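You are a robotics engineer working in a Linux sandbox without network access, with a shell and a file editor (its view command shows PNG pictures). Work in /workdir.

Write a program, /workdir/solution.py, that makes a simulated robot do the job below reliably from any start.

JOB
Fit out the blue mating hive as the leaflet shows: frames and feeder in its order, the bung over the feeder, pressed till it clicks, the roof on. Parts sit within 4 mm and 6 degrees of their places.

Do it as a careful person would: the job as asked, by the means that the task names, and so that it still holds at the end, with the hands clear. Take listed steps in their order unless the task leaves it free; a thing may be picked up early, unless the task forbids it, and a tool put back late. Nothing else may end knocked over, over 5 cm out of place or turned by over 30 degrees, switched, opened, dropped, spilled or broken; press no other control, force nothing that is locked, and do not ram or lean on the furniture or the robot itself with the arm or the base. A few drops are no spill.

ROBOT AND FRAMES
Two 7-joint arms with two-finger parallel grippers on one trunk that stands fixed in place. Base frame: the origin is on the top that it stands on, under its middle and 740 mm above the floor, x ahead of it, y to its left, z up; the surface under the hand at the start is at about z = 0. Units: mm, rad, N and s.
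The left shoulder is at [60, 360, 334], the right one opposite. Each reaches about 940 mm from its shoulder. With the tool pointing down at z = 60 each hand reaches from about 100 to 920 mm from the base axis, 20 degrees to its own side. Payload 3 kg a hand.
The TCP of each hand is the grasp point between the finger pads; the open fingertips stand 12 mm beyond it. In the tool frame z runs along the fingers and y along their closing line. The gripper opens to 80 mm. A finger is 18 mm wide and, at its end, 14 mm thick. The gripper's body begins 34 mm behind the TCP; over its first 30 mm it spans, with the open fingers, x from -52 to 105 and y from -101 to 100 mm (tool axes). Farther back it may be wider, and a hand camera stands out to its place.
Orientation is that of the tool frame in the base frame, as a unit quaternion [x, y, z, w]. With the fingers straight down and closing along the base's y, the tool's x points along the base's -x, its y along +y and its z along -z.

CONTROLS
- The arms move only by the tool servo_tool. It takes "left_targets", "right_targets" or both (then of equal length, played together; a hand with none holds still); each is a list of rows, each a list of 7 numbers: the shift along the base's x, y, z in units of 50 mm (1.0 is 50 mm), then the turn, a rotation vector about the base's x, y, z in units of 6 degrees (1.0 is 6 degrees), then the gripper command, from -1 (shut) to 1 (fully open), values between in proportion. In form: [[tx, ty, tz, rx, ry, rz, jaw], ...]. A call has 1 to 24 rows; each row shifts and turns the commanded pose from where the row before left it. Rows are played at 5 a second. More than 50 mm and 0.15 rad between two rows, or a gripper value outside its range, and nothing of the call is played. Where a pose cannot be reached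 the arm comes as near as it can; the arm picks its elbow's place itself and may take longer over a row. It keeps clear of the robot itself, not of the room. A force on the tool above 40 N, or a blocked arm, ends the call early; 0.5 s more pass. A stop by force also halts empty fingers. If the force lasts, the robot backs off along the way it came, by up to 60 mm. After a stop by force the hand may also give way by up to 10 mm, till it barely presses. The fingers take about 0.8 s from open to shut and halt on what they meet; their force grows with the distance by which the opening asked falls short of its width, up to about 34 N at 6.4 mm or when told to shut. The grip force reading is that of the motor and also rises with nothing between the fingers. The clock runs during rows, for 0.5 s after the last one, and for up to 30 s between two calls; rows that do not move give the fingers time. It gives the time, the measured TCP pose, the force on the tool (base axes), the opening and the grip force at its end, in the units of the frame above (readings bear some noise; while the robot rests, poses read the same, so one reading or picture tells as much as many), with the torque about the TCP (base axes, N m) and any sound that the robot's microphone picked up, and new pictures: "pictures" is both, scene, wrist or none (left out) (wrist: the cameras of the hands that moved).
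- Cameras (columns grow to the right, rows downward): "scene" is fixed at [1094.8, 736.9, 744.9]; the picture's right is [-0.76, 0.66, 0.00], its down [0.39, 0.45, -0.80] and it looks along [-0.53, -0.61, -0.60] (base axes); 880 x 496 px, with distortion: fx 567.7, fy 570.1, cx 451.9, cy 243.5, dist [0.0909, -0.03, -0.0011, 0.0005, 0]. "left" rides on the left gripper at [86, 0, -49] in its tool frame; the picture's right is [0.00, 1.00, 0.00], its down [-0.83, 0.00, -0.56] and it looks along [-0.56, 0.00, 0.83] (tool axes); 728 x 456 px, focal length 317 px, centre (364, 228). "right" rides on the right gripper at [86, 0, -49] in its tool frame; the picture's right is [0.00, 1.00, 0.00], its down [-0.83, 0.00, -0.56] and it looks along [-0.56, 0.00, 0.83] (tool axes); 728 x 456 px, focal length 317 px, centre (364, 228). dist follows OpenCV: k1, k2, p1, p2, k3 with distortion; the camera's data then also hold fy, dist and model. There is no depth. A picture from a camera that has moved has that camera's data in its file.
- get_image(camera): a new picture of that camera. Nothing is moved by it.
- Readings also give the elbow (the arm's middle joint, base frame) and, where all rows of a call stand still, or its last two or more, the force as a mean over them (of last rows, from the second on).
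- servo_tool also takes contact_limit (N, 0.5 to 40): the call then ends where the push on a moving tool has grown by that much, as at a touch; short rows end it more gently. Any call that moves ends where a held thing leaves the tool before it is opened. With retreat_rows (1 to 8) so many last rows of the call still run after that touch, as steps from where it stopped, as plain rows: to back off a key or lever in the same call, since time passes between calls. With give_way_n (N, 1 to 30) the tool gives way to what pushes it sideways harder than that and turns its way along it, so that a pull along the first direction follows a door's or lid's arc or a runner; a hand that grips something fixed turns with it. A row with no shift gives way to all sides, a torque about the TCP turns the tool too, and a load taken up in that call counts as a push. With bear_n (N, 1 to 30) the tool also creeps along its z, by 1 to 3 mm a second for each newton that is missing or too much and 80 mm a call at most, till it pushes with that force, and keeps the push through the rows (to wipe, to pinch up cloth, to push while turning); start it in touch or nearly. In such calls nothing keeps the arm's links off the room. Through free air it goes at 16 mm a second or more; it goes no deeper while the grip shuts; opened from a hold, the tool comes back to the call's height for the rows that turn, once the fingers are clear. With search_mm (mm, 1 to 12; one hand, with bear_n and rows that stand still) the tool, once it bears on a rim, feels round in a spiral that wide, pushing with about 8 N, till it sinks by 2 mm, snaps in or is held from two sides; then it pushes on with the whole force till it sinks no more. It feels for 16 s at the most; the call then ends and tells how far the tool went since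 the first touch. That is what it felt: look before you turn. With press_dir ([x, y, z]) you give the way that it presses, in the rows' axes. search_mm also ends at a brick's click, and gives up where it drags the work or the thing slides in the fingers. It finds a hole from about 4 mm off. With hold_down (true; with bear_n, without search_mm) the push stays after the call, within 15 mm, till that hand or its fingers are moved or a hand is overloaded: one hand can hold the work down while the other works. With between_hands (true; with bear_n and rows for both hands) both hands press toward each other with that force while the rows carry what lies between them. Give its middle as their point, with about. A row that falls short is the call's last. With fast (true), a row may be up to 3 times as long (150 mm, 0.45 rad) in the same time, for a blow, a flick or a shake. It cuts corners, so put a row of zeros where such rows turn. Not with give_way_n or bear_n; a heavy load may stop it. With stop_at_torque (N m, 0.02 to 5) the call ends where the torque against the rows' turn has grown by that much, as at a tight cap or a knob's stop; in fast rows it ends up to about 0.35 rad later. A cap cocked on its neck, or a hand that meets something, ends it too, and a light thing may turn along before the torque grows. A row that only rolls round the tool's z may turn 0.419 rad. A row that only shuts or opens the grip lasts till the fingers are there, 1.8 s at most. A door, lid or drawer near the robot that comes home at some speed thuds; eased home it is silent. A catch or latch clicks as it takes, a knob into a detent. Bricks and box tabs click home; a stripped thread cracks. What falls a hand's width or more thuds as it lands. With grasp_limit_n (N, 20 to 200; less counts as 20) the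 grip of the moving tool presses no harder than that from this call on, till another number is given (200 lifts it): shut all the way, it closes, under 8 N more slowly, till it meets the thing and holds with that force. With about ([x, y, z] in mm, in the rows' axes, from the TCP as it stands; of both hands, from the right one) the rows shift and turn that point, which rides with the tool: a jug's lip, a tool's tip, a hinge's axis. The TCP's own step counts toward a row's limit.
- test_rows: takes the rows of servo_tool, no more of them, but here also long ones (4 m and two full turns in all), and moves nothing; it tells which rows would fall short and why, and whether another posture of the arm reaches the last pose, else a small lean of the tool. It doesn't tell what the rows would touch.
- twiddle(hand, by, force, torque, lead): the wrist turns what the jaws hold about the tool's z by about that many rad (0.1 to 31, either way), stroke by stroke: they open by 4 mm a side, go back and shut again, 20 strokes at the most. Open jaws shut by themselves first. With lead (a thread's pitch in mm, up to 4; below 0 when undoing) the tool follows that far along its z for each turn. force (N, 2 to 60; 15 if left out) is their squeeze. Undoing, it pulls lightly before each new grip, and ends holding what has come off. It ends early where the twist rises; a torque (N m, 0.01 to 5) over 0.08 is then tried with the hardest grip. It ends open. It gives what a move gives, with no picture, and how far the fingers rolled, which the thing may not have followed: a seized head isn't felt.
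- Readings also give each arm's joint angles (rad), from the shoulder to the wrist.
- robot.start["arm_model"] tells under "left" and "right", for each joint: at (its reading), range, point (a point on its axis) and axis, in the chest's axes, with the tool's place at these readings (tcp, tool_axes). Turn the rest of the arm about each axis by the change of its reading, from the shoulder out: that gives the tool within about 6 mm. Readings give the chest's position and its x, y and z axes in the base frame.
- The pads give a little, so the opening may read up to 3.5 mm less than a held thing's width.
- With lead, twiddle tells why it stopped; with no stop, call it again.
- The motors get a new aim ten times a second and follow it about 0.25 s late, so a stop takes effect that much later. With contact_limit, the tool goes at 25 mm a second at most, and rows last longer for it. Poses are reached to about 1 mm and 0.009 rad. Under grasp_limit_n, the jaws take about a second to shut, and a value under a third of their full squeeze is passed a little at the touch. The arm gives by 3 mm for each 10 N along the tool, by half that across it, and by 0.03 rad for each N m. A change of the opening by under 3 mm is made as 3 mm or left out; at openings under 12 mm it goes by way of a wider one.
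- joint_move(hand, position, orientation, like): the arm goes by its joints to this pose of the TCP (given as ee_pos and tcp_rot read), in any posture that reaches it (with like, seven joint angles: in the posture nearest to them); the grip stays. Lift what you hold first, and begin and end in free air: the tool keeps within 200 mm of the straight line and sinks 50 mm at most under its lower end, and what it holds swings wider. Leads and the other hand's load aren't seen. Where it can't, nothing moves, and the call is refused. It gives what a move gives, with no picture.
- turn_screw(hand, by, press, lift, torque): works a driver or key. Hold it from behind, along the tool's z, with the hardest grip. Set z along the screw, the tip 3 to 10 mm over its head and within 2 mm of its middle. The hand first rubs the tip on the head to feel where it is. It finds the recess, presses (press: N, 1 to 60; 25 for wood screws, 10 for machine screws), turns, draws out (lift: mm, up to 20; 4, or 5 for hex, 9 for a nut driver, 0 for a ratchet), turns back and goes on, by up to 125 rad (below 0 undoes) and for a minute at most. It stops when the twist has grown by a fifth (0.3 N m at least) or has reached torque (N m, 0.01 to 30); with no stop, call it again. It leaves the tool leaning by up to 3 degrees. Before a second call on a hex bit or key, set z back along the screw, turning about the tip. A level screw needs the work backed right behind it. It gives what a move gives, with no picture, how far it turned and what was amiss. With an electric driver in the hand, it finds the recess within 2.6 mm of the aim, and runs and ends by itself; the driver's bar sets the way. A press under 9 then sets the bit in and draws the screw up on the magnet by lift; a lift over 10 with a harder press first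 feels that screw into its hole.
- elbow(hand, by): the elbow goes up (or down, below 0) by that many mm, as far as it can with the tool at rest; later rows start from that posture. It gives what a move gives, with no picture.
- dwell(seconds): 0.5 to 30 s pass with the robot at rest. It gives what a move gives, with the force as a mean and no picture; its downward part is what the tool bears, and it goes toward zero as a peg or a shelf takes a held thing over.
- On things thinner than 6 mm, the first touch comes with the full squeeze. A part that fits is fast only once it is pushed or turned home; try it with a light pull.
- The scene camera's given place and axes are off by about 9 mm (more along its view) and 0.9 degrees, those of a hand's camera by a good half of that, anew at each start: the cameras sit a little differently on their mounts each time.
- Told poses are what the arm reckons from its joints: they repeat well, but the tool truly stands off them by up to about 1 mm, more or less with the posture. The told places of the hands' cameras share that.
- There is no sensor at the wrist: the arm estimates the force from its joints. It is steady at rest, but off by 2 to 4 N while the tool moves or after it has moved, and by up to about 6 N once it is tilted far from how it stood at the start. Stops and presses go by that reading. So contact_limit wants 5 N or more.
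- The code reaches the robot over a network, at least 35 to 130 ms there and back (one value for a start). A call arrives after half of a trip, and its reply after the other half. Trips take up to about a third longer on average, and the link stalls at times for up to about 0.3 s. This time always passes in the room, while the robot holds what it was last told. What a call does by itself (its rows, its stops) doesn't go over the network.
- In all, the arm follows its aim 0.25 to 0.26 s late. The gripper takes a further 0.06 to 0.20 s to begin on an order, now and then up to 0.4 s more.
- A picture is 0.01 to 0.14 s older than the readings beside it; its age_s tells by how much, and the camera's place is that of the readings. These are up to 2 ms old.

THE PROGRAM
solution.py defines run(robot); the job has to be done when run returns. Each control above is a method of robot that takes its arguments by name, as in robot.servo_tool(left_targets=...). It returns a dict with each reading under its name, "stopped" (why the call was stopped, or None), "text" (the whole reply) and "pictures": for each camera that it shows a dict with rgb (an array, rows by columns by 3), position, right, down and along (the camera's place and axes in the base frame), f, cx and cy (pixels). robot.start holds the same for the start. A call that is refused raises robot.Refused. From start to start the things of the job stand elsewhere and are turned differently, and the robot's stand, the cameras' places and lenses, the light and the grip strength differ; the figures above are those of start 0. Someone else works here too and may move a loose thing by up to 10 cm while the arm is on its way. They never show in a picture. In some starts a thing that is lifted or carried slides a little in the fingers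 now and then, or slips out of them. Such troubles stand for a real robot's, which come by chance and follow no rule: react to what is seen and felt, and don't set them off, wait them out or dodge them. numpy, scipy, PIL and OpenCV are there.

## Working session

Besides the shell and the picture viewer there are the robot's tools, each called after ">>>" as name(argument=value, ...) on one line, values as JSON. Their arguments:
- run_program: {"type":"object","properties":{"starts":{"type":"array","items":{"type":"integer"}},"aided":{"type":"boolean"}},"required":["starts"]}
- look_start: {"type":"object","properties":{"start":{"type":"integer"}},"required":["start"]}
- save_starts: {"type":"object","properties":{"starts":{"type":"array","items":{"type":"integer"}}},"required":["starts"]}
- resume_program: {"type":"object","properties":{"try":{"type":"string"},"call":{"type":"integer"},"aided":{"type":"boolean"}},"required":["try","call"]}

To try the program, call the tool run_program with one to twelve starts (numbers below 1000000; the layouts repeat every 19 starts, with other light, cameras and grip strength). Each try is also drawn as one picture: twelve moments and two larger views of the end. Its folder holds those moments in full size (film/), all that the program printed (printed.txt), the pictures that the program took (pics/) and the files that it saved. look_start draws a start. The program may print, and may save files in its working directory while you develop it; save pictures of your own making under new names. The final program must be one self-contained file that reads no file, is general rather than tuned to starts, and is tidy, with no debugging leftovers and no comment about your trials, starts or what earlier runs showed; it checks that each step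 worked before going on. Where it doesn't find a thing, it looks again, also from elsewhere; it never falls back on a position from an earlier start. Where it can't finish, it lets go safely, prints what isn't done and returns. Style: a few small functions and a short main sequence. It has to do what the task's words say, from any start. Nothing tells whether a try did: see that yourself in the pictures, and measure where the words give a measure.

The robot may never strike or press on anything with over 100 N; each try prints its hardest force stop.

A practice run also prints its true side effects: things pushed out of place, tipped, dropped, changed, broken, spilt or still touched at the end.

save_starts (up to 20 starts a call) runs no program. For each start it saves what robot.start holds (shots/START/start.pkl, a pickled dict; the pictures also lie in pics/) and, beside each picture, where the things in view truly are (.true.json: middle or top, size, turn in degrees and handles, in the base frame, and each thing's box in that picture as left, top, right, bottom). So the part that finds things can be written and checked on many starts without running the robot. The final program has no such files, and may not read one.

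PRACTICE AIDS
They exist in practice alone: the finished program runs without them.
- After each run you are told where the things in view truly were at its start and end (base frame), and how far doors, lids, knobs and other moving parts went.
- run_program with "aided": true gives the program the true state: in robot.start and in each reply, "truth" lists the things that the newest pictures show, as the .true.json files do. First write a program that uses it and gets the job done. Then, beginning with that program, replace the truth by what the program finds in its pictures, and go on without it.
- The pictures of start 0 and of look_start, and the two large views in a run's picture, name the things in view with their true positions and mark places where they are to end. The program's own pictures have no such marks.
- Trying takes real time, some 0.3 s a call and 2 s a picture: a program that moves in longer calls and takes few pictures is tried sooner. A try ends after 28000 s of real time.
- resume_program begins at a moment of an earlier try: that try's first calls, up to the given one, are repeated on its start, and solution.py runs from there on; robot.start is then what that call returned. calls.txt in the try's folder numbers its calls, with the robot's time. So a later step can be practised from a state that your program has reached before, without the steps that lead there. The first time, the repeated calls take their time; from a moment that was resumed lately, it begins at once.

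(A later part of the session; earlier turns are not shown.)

View /workdir/v/a.png

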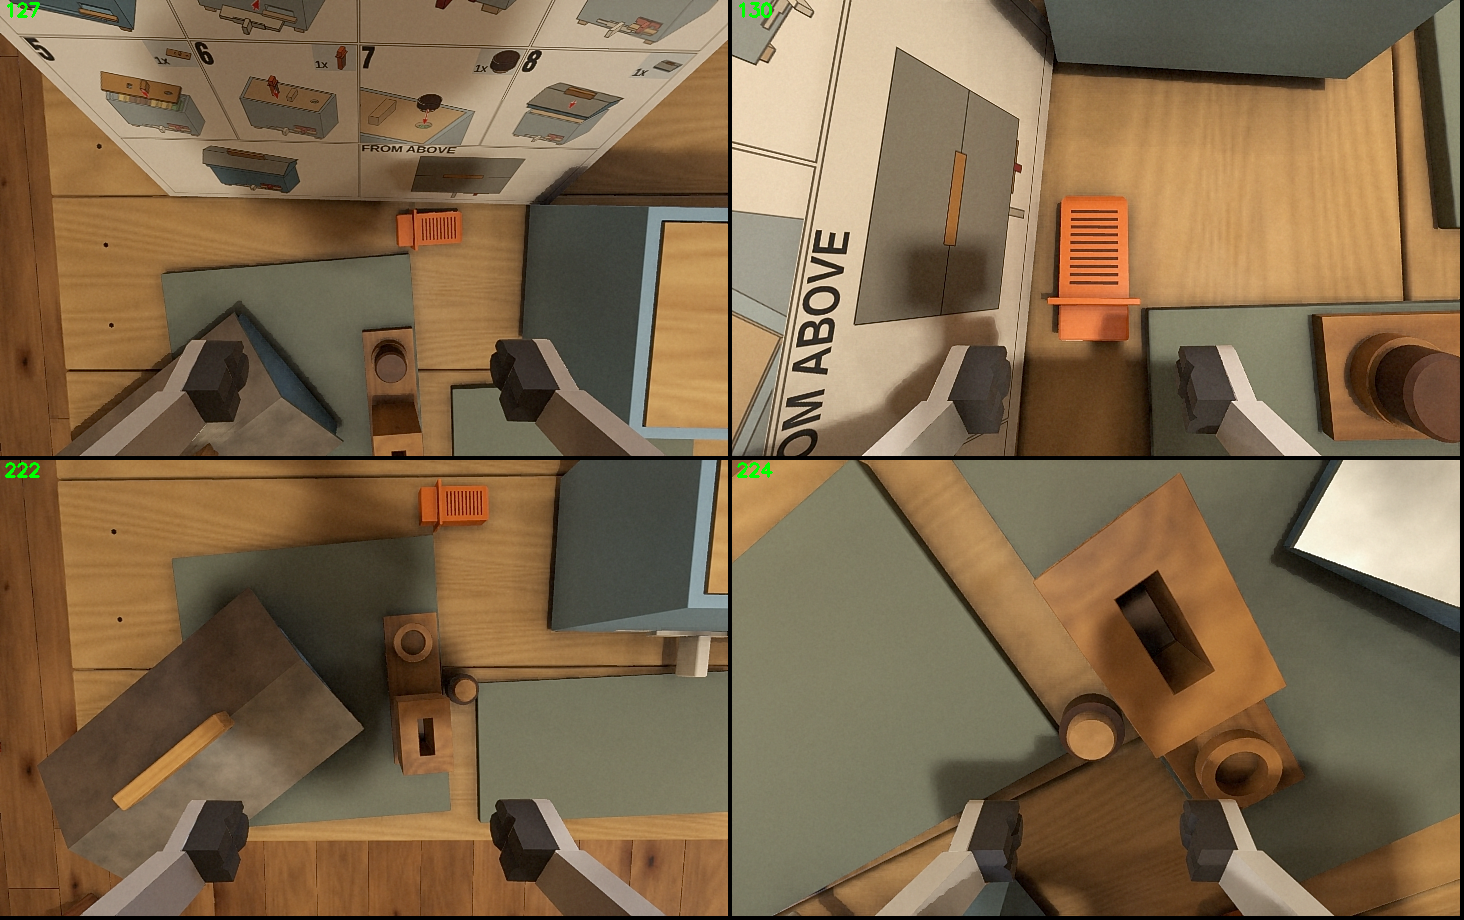

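```bash
cd /workdir && wc -l src/*.py && cat src/s1_geom.py src/s2_parts.py
```

```text
  178 src/s1_geom.py
  210 src/s2_parts.py
  220 src/s3_see.py
  120 src/s4_arm.py
  524 src/s5_job.py
 1252 total
"""Fits out the mating hive: floor slide, entrance block, frames, crown board, queen cage, bung, roof.

Things are found by fitting models of their edges to the hand cameras' pictures. A held part is lined
up with its place in one picture that shows both. Poses are 4 x 4 matrices; units are mm and degrees.
"""
from bisect import bisect
from contextlib import suppress
from dataclasses import dataclass, field
from functools import cache
from itertools import chain, pairwise, product

import cv2
import numpy as np
from scipy.spatial import ConvexHull
from scipy.spatial.transform import Rotation

inv = np.linalg.inv
norm = np.linalg.norm


class Setback(Exception):
    """A step did not work."""


# ---------------------------------------------------------------- poses

def pose(x=0., y=0., z=0., yaw=0., pitch=0., roll=0.):
    T = np.eye(4)
    T[:3, :3] = Rotation.from_euler('ZYX', [yaw, pitch, roll], degrees=True).as_matrix()
    T[:3, 3] = x, y, z
    return T


def twist(step):
    """The pose for a shift and a rotation vector."""
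    T = np.eye(4)
    T[:3, :3] = cv2.Rodrigues(np.radians(step[3:]))[0]
    T[:3, 3] = step[:3]
    return T


def step_between(A, B):
    """The shift and the rotation vector, in the base's axes, that lead from pose A to pose B."""
    turn = Rotation.from_matrix(B[:3, :3] @ A[:3, :3].T)
    return np.r_[B[:3, 3] - A[:3, 3], turn.as_rotvec(degrees=True)]


def close(A, B, distance, angle):
    step = step_between(A, B)
    return norm(step[:3]) <= distance and norm(step[3:]) <= angle


def apply(T, points):
    return np.asarray(points, float) @ T[:3, :3].T + T[:3, 3]


def heading(T):
    return np.degrees(np.arctan2(T[1, 0], T[0, 0]))


def tilt(T):
    return np.degrees(np.arccos(np.clip(T[2, 2], -1, 1)))


def wrap(angle):
    return (angle + 180) % 360 - 180


def raised(T, height):
    return pose(z=height) @ T


DOWN = pose(pitch=180)


def tool(x, y, z, yaw=0., lean=0., roll=0.):
    """A tool pose. At yaw 0 the camera is on the robot's side; a lean above 0 lifts the camera."""
    return pose(x, y, z, yaw, lean, roll) @ DOWN


def tool_angles(T):
    return Rotation.from_matrix((T @ DOWN)[:3, :3]).as_euler('ZYX', degrees=True)


# ---------------------------------------------------------------- shapes

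XY, XZ, YZ = (0, 1, 2), (0, 2, 1), (1, 2, 0)


def prism(outline, low, high, axes=XY):
    corners = np.zeros((2, len(outline), 3))
    corners[:, :, axes[:2]] = outline
    corners[:, :, axes[2]] = [[low], [high]]
    return corners


def rectangle(x0, x1, y0, y1):
    return [(x0, y0), (x1, y0), (x1, y1), (x0, y1)]


def circle(x, radius):
    return [(x + radius * np.cos(a), radius * np.sin(a)) for a in np.arange(24) * np.pi / 12]


def tongue(half, length, cut_x, cut_y):
    """Outline of a plate whose leading corners are cut off."""
    right = [(half, 0), (half, length - cut_y), (half - cut_x, length)]
    return right + [(-x, y) for x, y in right[::-1]]


def box(x0, x1, y0, y1, z0, z1):
    return prism(rectangle(x0, x1, y0, y1), z0, z1)


def cone(low, high, low_radius, high_radius):
    return np.array([prism(circle(0, r), z, z)[0] for z, r in ((low, low_radius), (high, high_radius))])


def loop(outline, level, axes=XY):
    ring = prism(outline, level, level, axes)[0]
    return list(zip(ring, np.roll(ring, -1, 0)))


class Shape:
    """Convex solids, whose edges count where they form the outline, and lines that count on a face.

    Cores are solids that have no edges to look for but the given rims.
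    """

    def __init__(self, solids, lines=(), colour=None, spacing=4., cores=(), rims=()):
        self.solids, self.colour = solids, colour
        bodies = [s.reshape(-1, 3) for s in [*solids, *cores]]
        self.corners = np.concatenate(bodies)
        self.middle = (self.corners.min(0) + self.corners.max(0)) / 2
        self.radius = norm(self.corners[:, :2], axis=1).max()
        self.planes = [np.unique(ConvexHull(b).equations.round(6), axis=0) for b in bodies]
        edges = [(a, b, True) for a, b in lines] + [(a, b, False) for a, b in rims]
        for low, high in solids:
            for starts, ends in ((low, np.roll(low, -1, 0)), (high, np.roll(high, -1, 0)), (low, high)):
                edges += [(a, b, False) for a, b in zip(starts, ends)]
        samples = []
        for a, b, marked in edges:
            a, way = np.array(a, float), np.subtract(b, a)
            count = max(1, int(norm(way) / spacing))
            samples += [(a + way * (k + .5) / count, way / norm(way), marked) for k in range(count)]
        self.points, self.tangents, self.marked = map(np.array, zip(*samples))

    def entry(self, T, eye, targets):
        """How far along each ray from eye (0) to its target (1) the shape begins; inf for a miss."""
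        back = inv(T)
        eye = apply(back, eye)
        rays = apply(back, targets) - eye
        first = np.full(len(rays), np.inf)
        for planes in self.planes:
            slope = planes[:, :3] @ rays.T + 1e-12
            cross = -(planes[:, :3] @ eye + planes[:, 3])[:, None] / slope
            enter = np.where(slope < 0, cross, 0).max(0)
            leave = np.where(slope > 0, cross, np.inf).min(0)
            first = np.minimum(first, np.where(enter < leave, enter, np.inf))
        return first

    def tops(self, points):
        """The height of the shape over these points; -inf beside it."""
        return 1e6 * (1 - self.entry(np.eye(4), [0, 0, 1e6], points * [1, 1, 0]))

    def gap(self, T, points):
        """The least distance, up to 30, of the points from the shape and from the room beneath it."""
        corners = apply(T, self.corners)
        near = (points < corners.max(0) + 30).all(1) & (points[:, :2] > corners.min(0)[:2] - 30).all(1)
        local = apply(inv(T), points[near]).T
        sides = [p[p[:, :3] @ T[2, :3] > -.5] for p in self.planes]
        return min((p[:, :3] @ local + p[:, 3:]).max(0).min(initial=30) for p in sides)

    def lying(self, turn):
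        """Its pose when it is turned like this and rests on the plane z = 0, its middle over the origin."""
        corners = apply(turn, self.corners)
        x, y, _ = (corners.min(0) + corners.max(0)) / 2
        return pose(-x, -y, -corners[:, 2].min()) @ turn


def hive_shape():
    walls = [box(-134, 134, -78, -69.3, 12, 157), box(-134, 134, 69.3, 78, 12, 157),
             box(-134, -124.8, -78, 78, 12, 157), box(124.8, 134, -78, 78, 12, 157)]
    lining = [box(-134, 134, -78, -58, 12, 138), box(-134, 134, 58, 78, 12, 138), box(-134, 134, -78, 78, 12, 20),
              box(-134, -118, -78, 78, 12, 150), box(118, 134, -78, 78, 12, 150)]
    rim = loop(rectangle(-134, 134, -78, 78), 157) + loop(rectangle(-124.8, 124.8, -69.3, 69.3), 157)
    notches = [((x + side, 58 * end, 149.5), (x + side, 67.5 * end, 149.5))
               for x, side, end in product(range(-90, 91, 36), (-9.5, 9.5), (-1, 1))]
    landing = rectangle(28.4, 112, -95.5, -78)
    front = (loop(rectangle(-76.2, 76.2, 20.2, 29.5), -78, XZ) + loop(rectangle(34.6, 105.8, 44, 61.6), -78, XZ)[1:]
             + loop(landing, 38) + loop(landing, 44))
    return Shape(walls + [prism(landing, 38, 44)], rim + notches + front, 'blue', 4, lining)


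def frame_shape(colour):
    bar, trough = rectangle(-9, 9, -67, 67), rectangle(-11.8, 11.8, -53, 53)
    solids, sides = [prism(bar, -10, 0)], loop(bar, 0)[1::2]
    if colour != 'green':
        return Shape(solids, sides, colour, 3, [box(-8, 8, -53, 53, -94, -10)])
    return Shape(solids, sides + loop(rectangle(-5.35, 5.35, -19.8, 19.8), 0), colour, 3,
                 [prism(trough, -94, -11.5)], loop(trough, -11.5))


def crown_shape():
    lines = (loop(rectangle(-43, -29, -17.5, 17.5), 8) + loop(circle(90, 13), 8)
             + loop(rectangle(11.3, 25.8, -34, 34), 28) + loop(rectangle(-124, 124, -68.5, 68.5), 8))
    return Shape([box(-124, 124, -68.5, 68.5, 0, 8), box(11.3, 25.8, -34, 34, 8, 28)], lines, 'wood')


def fitted_crown_shape():
    """In the hive the board's outer edges cannot be told from the hive's, so its two openings stand for it."""
    slot, hole = rectangle(-43, -29, -17.5, 17.5), circle(90, 13)
    ring = [prism([a[:2], b[:2], d[:2], c[:2]], 0, 8) for (a, b), (c, d) in zip(loop(hole, 0), loop(circle(90, 25), 0))]
    bars = [box(*xs, -68.5, 68.5, 0, 8) for xs in ((-124, -43), (-29, 76), (104, 124))]
    rails = [box(-124, 124, *ys, 0, 8) for ys in ((-68.5, -17.5), (17.5, 68.5))]
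    return Shape([], colour='wood', spacing=1.5, cores=[*ring, *bars, *rails, box(11.3, 25.8, -34, 34, 8, 28)],
                 rims=[edge for outline in (slot, hole) for z in (0, 8) for edge in loop(outline, z)])


def roof_shape():
    gable = [(-92, 22), (92, 22), (92, 24), (0, 57), (-92, 24)]
    lines = (loop(rectangle(-60, 60, -7.7, 7.7), 78) + [((-146, 0, 57), (146, 0, 57))]
             + loop(gable, -146, YZ)[2:4] + loop(gable, 146, YZ)[2:4] + loop(rectangle(-146, 146, -92, 92), 24)[::2])
    return Shape([prism(gable, -146, 146, YZ), box(-60, 60, -7.7, 7.7, 54, 78), box(-140, 140, -86, 86, 0, 22)],
                 lines, 'metal')


SLIDE = Shape([prism(tongue(75.5, 130, 3.4, 8), 0, 7.2), box(-40, 40, -5, 0, 0, 13), box(-6, 6, -46, -5, 0, 21.5)],
              colour='white', spacing=3)
BLOCK = Shape([prism(tongue(35, 19, 2.6, 3), 9.5, 13), prism(tongue(35, 16.6, 2.6, 1), 9.5, 16),
               box(-35, 10, 0, 18.5, 0, 9.5), box(26, 35, 0, 18.5, 0, 9.5), box(-38.8, 38.8, -4, 0, 9.5, 20),
               box(-6, 6, -28.8, -4, 0, 17.8)], colour='red', spacing=2)
CAGE = Shape([box(-6.5, 6.5, -17, 17, 0, 52.5), box(-11, 11, -22, 22, 52.5, 55.4), box(-6.2, 6.2, -16, 16, 55.4, 72)],
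             colour='orange', spacing=2)
BUNG = Shape([cone(0, 8, 11, 12.5), cone(8, 20, 17, 17), cone(20, 22, 17, 15.7)], colour='brown', spacing=2)
STAND = Shape([box(5, 75, -24, 24, 18, 66), box(-80, 80, -28, 28, 10, 18)],
              loop(rectangle(5, 75, -24, 24), 66) + loop(rectangle(-80, 80, -28, 28), 18), 'wood', 3)
RACK_BAY = Shape([box(-24, 24, -73, -54, -116, -6), box(-24, 24, 54, 73, -116, -6)])

FINGER = Shape([box(-11, 11, -2, 17, -14, 14), prism([(3, -14), (17, -14), (33, -45), (3, -45)], -13, 13, YZ)])
HAND = Shape([box(-23, 23, -101, 101, -105, -34), box(-8, 8, -101, 101, -105, -34), box(-52, 32, -18, 18, -80, -42),
              box(70, 105, -15, 15, -85, -48), box(30, 70, -15, 15, -85, -60), box(-55, 55, -55, 55, -230, -105)],
             spacing=9)
WRIST = Shape([prism(circle(88, 55), -110, 110, XZ)], spacing=30)
FINGERTIP = Shape([box(-9, 9, 0, 14, -3, 12), box(-12, 12, 0, 29, -34, -22)], spacing=6)


# ---------------------------------------------------------------- things

@dataclass(eq=False)
class Handle:
    """Two faces by which a part is taken, in the axes of the ground that the part lies on."""
    tips: tuple                         # where the fingertips go
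    width: float
    opening: float                      # of the fingers on their way to it
    yaws: tuple = (90, -90)
    leans: tuple = (0, 15, -15, 28)
    rises: tuple = (0,)                 # how much higher it may be gripped where room is short
    cants: tuple = (0,)                 # sideways tilts of the hand that the part follows when it is gripped
    lie: np.ndarray = field(default_factory=pose)
    fallen: Shape = None                # the part as it lies, if that is not upright

    def suits(self, T):
        return tilt(T @ inv(self.lie)) < 25

    def holds(self):
        """Poses of the tool in the part's axes, each after how much it is disliked."""
        for yaw, lean, rise in product(self.yaws, self.leans, self.rises):
            length = 12 * np.cos(np.radians(lean)) + 9 * abs(np.sin(np.radians(lean)))
            hold = inv(self.lie) @ raised(tool(*self.tips, yaw, lean), length + rise)
            yield abs(lean) / 2 + 2 * rise + self.width / 2, hold


def fallen(shape, spin, pitch, pinch, width):
    """The handle at a point of a part that has fallen over."""
    lie = shape.lying(pose(pitch=pitch) @ pose(yaw=spin))
    x, _, z = apply(lie, pinch)
    return Handle((x, 0, max(2.5, z - 12)), width, width + 20, (0, 180), (55, 40, 25, -28), lie=lie,
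                  fallen=Shape([apply(lie, solid) for solid in shape.solids], colour=shape.colour, spacing=2))


@dataclass(eq=False)
class Thing:
    """Something on the table. Its pose T follows its parent, which is an arm, another thing or none."""
    name: str
    shape: Shape
    floor: float            # the height of its origin when it stands on its mat
    turn: int               # the turn after which it looks the same
    handles: tuple = ()     # it is fitted by the first
    local = None
    parent = None

    @property
    def T(self):
        return self.local if self.parent is None else self.parent.T @ self.local

    def put(self, T, parent=None):
        self.parent, self.local = parent, T if parent is None else inv(parent.T) @ T

    def flat(self):
        return pose(*self.T[:2, 3], self.floor, heading(self.T))


@dataclass(eq=False)
class Part(Thing):
    """A thing that is fitted into its host."""
    host: Thing = None
    seat: np.ndarray = None
    depth: float = 0        # how far it goes into the host
    stops: tuple = ()       # two distances from the seat at which it is lined up
    way: tuple = (0, 0, 1)  # the way out of the host
    short: float = 0        # the last of its way, which the fingertips push
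    droop: float = 0        # how far it may swing down about its handle
    peg: bool = False       # it goes into a hole that can be felt for
    fitted: Shape = None    # what is seen of it in its seat, if that is not its shape
    home: np.ndarray = None

    def hold(self):
        return next(self.handles[0].holds())[1]

    def seats(self):
        return [self.seat @ pose(yaw=yaw) for yaw in range(0, 360, max(self.turn, 60)) if self.host]

    def outside(self, seat, distance):
        """Its pose at a distance before a seat."""
        return self.host.T @ pose(*np.multiply(self.way, distance)) @ seat

    def distance(self, seat):
        """How far it still has to go into its host."""
        return (apply(inv(self.host.T), self.T[:3, 3]) - seat[:3, 3]) @ self.way

    def settle(self, leeway=3):
        """Tells whether it is in its seat; if so, it goes with its host from now on."""
        for seat in self.seats():
            goal = self.outside(seat, 0)
            if abs(self.distance(seat)) < 2.5 and close(self.T, goal, leeway, 5):
                self.put(goal, self.host)
                self.floor, self.shape = goal[2, 3], self.fitted or self.shape
                return True
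        return False


def frame(hive, x, colour):
    name, grip = ('feeder', 10) if colour == 'green' else (f'{colour} frame', 13.5)
    bar = Handle((0, 0, -grip), 18, 23.5, rises=(0, grip - 8), cants=(0, 5, -5, 9, -9, 12, -12))
    return Part(name, frame_shape(colour), 116, 180, [bar], hive, pose(x, 0, 150), 8, (125, 24))


def drawer_handles(y, lean):
    """A hand gets a part into the hive's front at one lean only; elsewhere it is free."""
    return [Handle((0, y, 2.5), 12, 32, [90], [lean]), Handle((0, y, 2.5), 12, 32)]


class Kit:
    """The hive and its parts, as the leaflet shows them."""

    def __init__(self):
        hive = self.hive = Part('hive body', hive_shape(), 0, 180, [Handle((0, 68, 116), 20, 50, (0, 180))])
        self.slide = Part('floor slide', SLIDE, 10, 360, drawer_handles(-35, -20),
                          hive, pose(0, -78, 21.3), 130, (162, 139), (0, -1, 0), short=13, droop=30)
        handles = [*drawer_handles(-21, -28), Handle((0, -5, 2.5), 47.5, 66, (0, 180)),
                   *(fallen(BLOCK, -90, pitch, (0, -21, 9), 12) for pitch in (90, 163))]
        self.block = Part('entrance block', BLOCK, 10, 360, handles,
                          hive, pose(70.2, -78, 44.8), 19, (48, 27), (0, -1, 0), short=13, droop=30)
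        self.frames = [frame(hive, 36 * k - 90, colour)
                       for k, colour in enumerate(('yellow', 'brown', 'brown', 'yellow', 'yellow', 'green'))]
        self.crown = Part('crown board', crown_shape(), 10, 360, [Handle((18.5, 0, 11), 14.5, 36)],
                          hive, pose(z=150), 7, (100, 18), fitted=fitted_crown_shape())
        handles = [Handle((0, 0, 58), 12.4, 32), fallen(CAGE, 0, 85, (0, 0, 69), 32),
                   fallen(CAGE, 90, 84.5, (0, 0, 69), 12.4)]
        self.cage = Part('queen cage', CAGE, 11, 180, handles, self.crown, pose(-36, 0, -44.5), 52.5, (90, 62), peg=True)
        handles = [Handle((0, 0, 10.5), 34, 52, range(0, 360, 30)),
                   *(fallen(BUNG, 0, pitch, (0, 0, 15), 34) for pitch in (53, 90, 180))]
        self.bung = Part('bung', BUNG, 21, 1, handles, self.crown, pose(90), 8, (50, 20), peg=True)
        self.roof = Part('roof', roof_shape(), 11, 180, [Handle((0, 0, 60), 15.5, 36, (0, 180))],
                         hive, pose(z=147), 12, (60, 25))
        self.parts = [self.slide, self.block, *self.frames, self.crown, self.cage, self.bung, self.roof]
        self.stand = Thing('stand', STAND, 0, 360)
        self.things = [hive, *self.parts, self.stand]
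        self.mat = None     # where the slide lay at first

    def placed(self, *but):
        """Shape and pose of all things whose place is known."""
        return [(t.shape, t.T) for t in self.things if t.local is not None and t not in but]

    def room(self, points, *but):
        """How far the points keep from all things."""
        return min([30] + [shape.gap(T, points) for shape, T in self.placed(*but)])
```

```bash
cd /workdir && cat src/s3_see.py
```

```text
# ---------------------------------------------------------------- seeing

# The ranges of log(red / green), log(blue / green) and log(green).
COLOURS = {'blue': [(-.7, .08), (-.22, .7), (2, 6)], 'white': [(-.04, .2), (-.32, .05), (4.9, 6)],
           'red': [(.72, 2), (-.5, 0), (2, 6)], 'orange': [(.56, 1.5), (-2, -.55), (3, 6)],
           'yellow': [(0, .28), (-1.6, -.55), (4.6, 6)], 'green': [(-1.5, -.25), (-1.6, -.35), (2, 6)],
           'brown': [(.28, .65), (-.54, -.05), (2, 4.5)], 'wood': [(.28, .62), (-1, -.48), (3.5, 6)],
           'metal': [(-.1, .27), (-.44, .1), (2, 6)]}


def likeness(rgb, colour):
    """0 to 1 for each pixel: how well it suits the named colour."""
    r, g, b = np.moveaxis(np.log(rgb + 6), -1, 0)
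    fits = [np.clip(1 + np.minimum(value - low, high - value) / fade, 0, 1)
            for value, (low, high), fade in zip((r - g, b - g, g), COLOURS[colour], (.08, .12, .3))]
    return fits[0] * fits[1] * fits[2]


class View:
    """One picture of a hand camera, with the poses of the tool and of the camera (eye)."""

    def __init__(self, picture, tool_pose, mount, opening, slack=(.5, .15)):
        self.rgb, self.slack = picture['rgb'].astype(np.float32), slack
        self.focus, self.centre = picture['f'], np.array([picture['cx'], picture['cy']]) - .5
        self.tool, self.eye = tool_pose, tool_pose @ mount
        self.area = (180, 760), (self.eye[1, 3] - 560, self.eye[1, 3] + 560)
        self.fingers = [(FINGER, tool_pose @ pose(yaw=turn) @ pose(y=opening / 2)) for turn in (0, 180)]

    def project(self, points, eye):
        local = apply(inv(eye), points)
        return local[..., :2] / np.maximum(local[..., 2:], 1) * self.focus + self.centre

    def inside(self, pixels):
        return ((pixels > 4) & (pixels < np.array(self.rgb.shape[1::-1]) - 5)).all(-1)

    def sample(self, pixels):
        pixels = pixels.astype(np.float32)
        return cv2.remap(self.rgb, pixels[..., 0], pixels[..., 1], cv2.INTER_LINEAR, None, cv2.BORDER_REPLICATE)

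    def shows(self, points, eye, blockers):
        """Which of the points are in the picture and hidden by nothing."""
        shown = self.inside(self.project(points, eye)) & ((points - eye[:3, 3]) @ eye[:3, 2] > 20)
        limit = 1 - .8 / norm(points - eye[:3, 3], axis=1)
        for shape, T in [*blockers, *self.fingers]:
            shown[shown] = shape.entry(T, eye[:3, 3], points[shown]) > limit[shown]
        return shown


def visible_edges(view, eye, shape, T, blockers):
    """The shape's edge points that this view should show: index, pixel, outward normal, on the outline."""
    points = apply(T, shape.points)
    index = np.flatnonzero(view.shows(points, eye, [(shape, T), *blockers]))
    points = points[index]
    pixels = view.project(points, eye)
    along = view.project(points + shape.tangents[index] @ T[:3, :3].T, eye) - pixels
    grain = norm(points - eye[:3, 3], axis=1) / view.focus
    normals = along @ [[0, 1], [-1, 0]] / (norm(along, axis=1, keepdims=True) + 1e-9)
    aside = normals @ eye[:3, :2].T * .7 * grain[:, None]
    before, behind = [np.isfinite(shape.entry(T, eye[:3, 3], points + s * aside)) for s in (1, -1)]
    normals[before] *= -1
    outline = before != behind
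    use = np.where(shape.marked[index], before & behind, outline) & (norm(along, axis=1) * grain > .25)
    return index[use], pixels[use], normals[use], outline[use]


def match_edges(view, eye, shape, T, blockers, reach):
    """Pairs model edge points with picture edges up to reach pixels off; also counts those looked for."""
    index, pixels, normals, outline = visible_edges(view, eye, shape, T, blockers)
    if not len(index):
        return index, pixels, normals, 0
    offsets = np.arange(-2 * reach - 8, 2 * reach + 9) / 2
    across = pixels[:, None] + offsets[:, None] * normals[:, None]
    along = (normals @ [[0, 1], [-1, 0]])[:, None]
    profile = sum(view.sample(across + s * along) for s in (-1.5, 0, 1.5)) / 3
    change = norm(profile[:, 4:] - profile[:, :-4], axis=2)
    before, step, after = change[:, 3:-5], change[:, 4:-4], change[:, 5:-3]
    contrast = step / (norm(profile[:, 6:-6], axis=2) + 60)
    suits = likeness(profile, shape.colour)
    border = np.where(outline[:, None], suits[:, 1:-11] * (1 - suits[:, 11:-1]), 0)
    score = np.sqrt(contrast) * (.25 + border) * np.exp(-(offsets[6:-6] / reach) ** 2)
    score *= (step >= before) & (step > after) & (contrast > .035)
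    pick = np.arange(len(index)), score.argmax(1)
    bend = np.minimum(before[pick] - 2 * step[pick] + after[pick], -1e-6)
    shift = offsets[6:-6][pick[1]] + .25 * (before[pick] - after[pick]) / bend
    found = score[pick] > 0
    return index[found], (pixels + shift[:, None] * normals)[found], normals[found], len(index)


def solve(residuals, sigma, start, softness):
    """Robust least squares for parameters that have a zero-mean prior of the given spread."""
    x = start.copy()
    r = residuals(x)
    J = np.array([(residuals(x + 1e-3 * e) - r) / 1e-3 for e in np.eye(len(x))]).T
    for _ in range(5):
        weighted = J.T / (1 + (r / softness) ** 2) ** 2 / (2 * softness) ** 2
        x -= np.linalg.solve(weighted @ J + np.diag(sigma ** -2.), weighted @ r + x / sigma ** 2)
        r = residuals(x)
    return x


@dataclass
class Guess:
    """A shape near the pose T, uncertain by sigma along and about the axes of a pivot."""
    shape: Shape
    T: np.ndarray
    sigma: tuple
    pivot: np.ndarray = None
    found: int = 0
    sought: int = 0

    def moved(self, step):
        pivot = self.T if self.pivot is None else self.pivot
        return pivot @ twist(step) @ inv(pivot) @ self.T

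    @property
    def support(self):
        return self.found / (self.sought + 5)


def fit(views, guesses, blockers=(), reaches=(8, 5, 3, 2)):
    """Moves the guesses onto the pictures' edges; returns how the camera moved within its slack."""
    spreads = [np.repeat(views[0].slack, 3)] + [np.repeat((.3, .06), 3) / (1 if len(views) > 1 else 100)] * len(views)
    sigma = np.concatenate(spreads + [g.sigma for g in guesses])
    x = np.zeros(len(sigma))

    def unpack(x):
        shared, *steps = x.reshape(-1, 6)
        return ([v.eye @ twist(shared) @ twist(s) for v, s in zip(views, steps)],
                [g.moved(s) for g, s in zip(guesses, steps[len(views):])])

    def errors(x):
        eyes, poses = unpack(x)
        return [((views[i].project(apply(poses[j], guesses[j].shape.points[index]), eyes[i]) - pixels) * normals).sum(1)
                for (i, j), (index, pixels, normals, _) in matches.items()]

    for reach in reaches:
        eyes, poses = unpack(x)
        placed = [(g.shape, T) for g, T in zip(guesses, poses)]
        matches = {(i, j): match_edges(views[i], eyes[i], *placed[j], [*placed[:j], *placed[j + 1:], *blockers], reach)
                   for i, j in product(range(len(views)), range(len(guesses)))}
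        x = solve(lambda x: np.concatenate(errors(x)), sigma, x, reach / 2.5)
    for ((_, j), match), error in zip(matches.items(), errors(x)):
        guesses[j].found += (abs(error) < 1).sum()
        guesses[j].sought += match[3]
    for guess, T in zip(guesses, unpack(x)[1]):
        guess.T = T
    return twist(x[:6])


@cache
def top_probes(shape):
    """Points on the shape's upper edges with their directions, and points on its upper faces."""
    on_top = (abs(shape.tops(shape.points * .998) - shape.points[:, 2]) < 1) | shape.marked
    edges = np.flatnonzero(on_top & (shape.points[:, 2] > shape.tops(shape.points * 1.002) - 1)
                           & (abs(shape.tangents[:, 2]) < .5))
    edges = edges[::max(1, len(edges) // 70)]
    faces = np.random.default_rng(0).uniform(shape.corners.min(0), shape.corners.max(0), (600, 3))
    faces[:, 2] = shape.tops(faces)
    faces = faces[np.isfinite(faces[:, 2])][:40]
    return shape.points[edges], np.arctan2(shape.tangents[edges, 1], shape.tangents[edges, 0]), faces


def rectified(view, xs, ys, z, colour):
    """Maps of a level plane: how well each cell suits an edge in 12 directions, and the colour."""
    pixels = view.project(np.stack(np.broadcast_arrays(xs[:, None], ys, z), -1), view.eye)
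    flat = view.sample(pixels)
    dx, dy = np.gradient(np.log(flat + 25), axis=(0, 1))
    xx, xy, yy = [(a * b).sum(2) for a, b in ((dx, dx), (dx, dy), (dy, dy))]
    shown = view.inside(pixels)
    even, odd = [cv2.blur(m * shown / (xx + yy + .02), (2, 2)) for m in (yy - xx, -2 * xy)]
    maps = [even * np.cos(a) + odd * np.sin(a) for a in np.arange(12) * np.pi / 6]
    return np.float32(maps + [likeness(flat, colour) * shown])


def search(view, shape, z, area, turn, count):
    """The likeliest poses of an upright shape at height z in an area; it repeats after the given turn."""
    cell = 1.6 + shape.radius / 80
    pad = int(shape.radius / cell) + 2
    xs, ys = [np.arange(low - pad * cell, high + pad * cell, cell) for low, high in area]
    edges, directions, faces = top_probes(shape)
    probes = np.vstack([edges, faces])
    levels, layers = np.unique(((probes[:, 2] - probes[:, 2].max()) / 6).round(), return_inverse=True)
    maps = [rectified(view, xs, ys, z + probes[layers == k, 2].mean(), shape.colour) for k in range(len(levels))]
    rows, columns = len(xs) - 2 * pad, len(ys) - 2 * pad
    best, best_yaw = np.zeros((2, rows, columns), np.float32)
    for yaw in np.arange(0, turn, np.degrees(1.6 * cell / shape.radius)):
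        cells = (apply(pose(yaw=yaw), probes)[:, :2] / cell).round().astype(int) + pad
        kinds = np.r_[((np.degrees(directions) + yaw) / 15).round().astype(int) % 12, [12] * len(faces)]
        sums = np.zeros((2, rows, columns), np.float32)
        for layer, kind, (i, j) in zip(layers, kinds, cells):
            sums[kind // 12] += maps[layer][kind, i:i + rows, j:j + columns]
        score = sums[0] * abs(sums[0]) * (sums[1] + 10)
        best_yaw[score > best] = yaw
        best = np.maximum(best, score)
    peaks = np.argwhere((best == cv2.dilate(best, np.ones((7, 7)))) & (best > .25 * best.max()))
    peaks = peaks[np.argsort(-best[tuple(peaks.T)])[:count]]
    return [pose(xs[i + pad], ys[j + pad], z, best_yaw[i, j]) for i, j in peaks]


def tint(view, shape, T, blockers):
    """How well the upper faces of a shape at T have its colour, as far as they are seen."""
    points = apply(T, top_probes(shape)[2])
    points = points[view.shows(points, view.eye, [(shape, T), *blockers])]
    if not len(points):
        return 0.
    return likeness(view.sample(view.project(points, view.eye)[None]), shape.colour).mean()


def covered_table(views, blockers, area):
    """The points of the table in an area that no view shows as bare wood, as far as they are seen."""
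    cells = np.mgrid[slice(*area[0], 3), slice(*area[1], 3), :1][..., 0].transpose(1, 2, 0).astype(float)
    seen, bare = np.zeros((2, *cells.shape[:2]), bool)
    for view in views:
        shown = view.shows(cells.reshape(-1, 3), view.eye, blockers).reshape(seen.shape)
        red, _, blue = np.moveaxis(np.log(view.sample(view.project(cells, view.eye)) + 6), -1, 0)
        seen |= shown
        bare |= shown & (red - blue > .7 * np.percentile((red - blue)[shown], 75)) if shown.any() else False
    return cells[cv2.morphologyEx(np.uint8(seen & ~bare), cv2.MORPH_OPEN, np.ones((5, 5))) > 0]
```

```bash
cd /workdir && cat src/s4_arm.py
```

```text
# ---------------------------------------------------------------- moving

class Arm:
    """One arm with its camera. All moves start from T, the pose that it last read."""

    def __init__(self, robot, name):
        self.robot, self.name, self.side = robot, name, 1 if name == 'left' else -1
        self.shoulder = np.array([60, 360 * self.side, 334])
        self.jaw, self.load, self.handle, self.clicked = 1., None, None, False
        self.read(robot.start)
        picture = robot.start['pictures'][name]
        eye = pose(*picture['position'])
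        eye[:3, :3] = Rotation.from_matrix(np.transpose([picture[k] for k in ('right', 'down', 'along')])).as_matrix()
        self.mount, self.slack = inv(self.T) @ eye, (8, .6)

    def read(self, reply):
        self.reply, self.opening = reply, reply[f'{self.name}_gripper_width']
        self.clicked |= any(sound in str(reply.get('heard')) for sound in ('snap', 'click'))
        self.T = pose(*reply[f'{self.name}_ee_pos'])
        self.T[:3, :3] = Rotation.from_quat(reply[f'{self.name}_tcp_rot']).as_matrix()

    def look(self):
        picture = self.robot.get_image(camera=self.name)['pictures'][self.name]
        return View(picture, self.T, self.mount, self.opening, self.slack)

    def bearing(self, point):
        return np.degrees(np.arctan2(point[1] - self.shoulder[1], point[0] - self.shoulder[0]))

    def easy_yaw(self, point):
        """The yaw that puts the last joint in the middle of its range."""
        return self.bearing(point) - 45 * self.side

    def ease(self, T):
        """How far a pose lies within the arm's reach (mm) and the wrist's range (degrees)."""
        x, y, z = apply(inv(T), self.shoulder)
        span = np.hypot(np.hypot(x, y) - 88, z + 207)
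        return min(708 - span, span - 185, 160 - abs(wrap(tool_angles(T)[0] - self.easy_yaw(T[:3, 3]))))

    def wrist(self, T):
        """Points on the wrist, which stands out from the tool's axis toward the shoulder."""
        x, y, _ = apply(inv(T), self.shoulder)
        return apply(T @ pose(z=-207, yaw=np.degrees(np.arctan2(y, x))), WRIST.points)

    def aimed(self, target, distance, yaw, lean):
        """The pose from which the camera looks at a point."""
        T = tool(0, 0, 0, yaw, lean)
        T[:3, 3] = target - apply(T @ self.mount, [0, 0, distance])
        return T

    def line(self, start, goal, step, turn=8.):
        """Poses from start to goal; large turns go the way that the wrist can follow."""
        first, last = tool_angles(start), tool_angles(goal)
        change = wrap(last[0] - first[0])
        if abs(change) > 15:
            now = self.bearing(self.T[:3, 3]) + self.side * np.degrees(self.reply[f'{self.name}_joint angles'][6])
            easy = self.easy_yaw(goal[:3, 3])
            change = easy + wrap(last[0] - easy) - now - wrap(first[0] - now)
        begin = np.r_[start[:3, 3], first]
        way = np.r_[goal[:3, 3] - start[:3, 3], change, last[1:] - first[1:]]
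        count = int(max(norm(way[:3]) / step, abs(way[3:]).sum() / turn)) + 1
        return [tool(*(begin + way * k / count)) for k in range(1, count + 1)]

    def play(self, poses, **options):
        """Goes through the poses; tells whether nothing stopped it."""
        rows = [[*(step_between(A, B) / np.repeat((50, 6), 3)).tolist(), self.jaw]
                for A, B in zip([self.T, *poses], poses)]
        for k in range(0, len(rows), 24):
            self.read(self.robot.servo_tool(**{f'{self.name}_targets': rows[k:k + 24]}, **options))
            if self.load and self.opening < self.handle.width - 4:
                part, self.load = self.load, None
                part.put(part.T)
                raise Setback(f'the {part.name} slipped out')
            if self.reply['stopped']:
                return False
        return True

    def follow(self, poses, **options):
        if not self.play([*poses, poses[-1]], **options) or not close(self.T, poses[-1], 15, 5):
            raise Setback(f'the {self.name} arm was held up')

    def move(self, goal, step=30):
        self.follow(self.line(self.T, goal, step))

    def feel(self, goal, step, force=9):
        """Moves in short steps till the goal or a touch; tells how far it is from the goal."""
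        self.play(self.line(self.T, goal, step), contact_limit=force)
        return norm(goal[:3, 3] - self.T[:3, 3])

    def set_opening(self, opening):
        self.jaw = opening / 40 - 1

    def fingers(self, opening):
        self.set_opening(opening)
        self.play([self.T])

    def travel(self, goal, kit):
        """Goes up, across at the least height that clears all things, and down."""
        part = self.load
        load = [apply(part.local @ pose(z=-z), np.r_[part.shape.points, part.shape.corners])
                for z in (0, .7 * part.droop)] if part else []
        points = np.vstack([HAND.points, finger_points(self.opening), *load])
        sweep = [self.T, *self.line(self.T, goal, 18, 6)]

        def over(poses, height):
            return [raised(T, max(0, height - T[2, 3])) for T in poses]

        def clear(height):
            swept = np.vstack([np.r_[apply(T, points), self.wrist(T)] for T in over(sweep, height)])
            return swept[:, 2].min() > 22 and kit.room(swept, part) > 16

        step, turn = (45, 8) if part else (60, 14)
        across = over([self.T, *self.line(self.T, goal, step, turn)], bisect(range(500), False, key=clear))
        self.follow([*self.line(self.T, across[0], step), *across, across[-1], *self.line(across[-1], goal, 35)],
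                    fast=not part)


def finger_points(opening):
    return np.vstack([apply(pose(yaw=turn) @ pose(y=opening / 2), FINGERTIP.points) for turn in (0, 180)])
```

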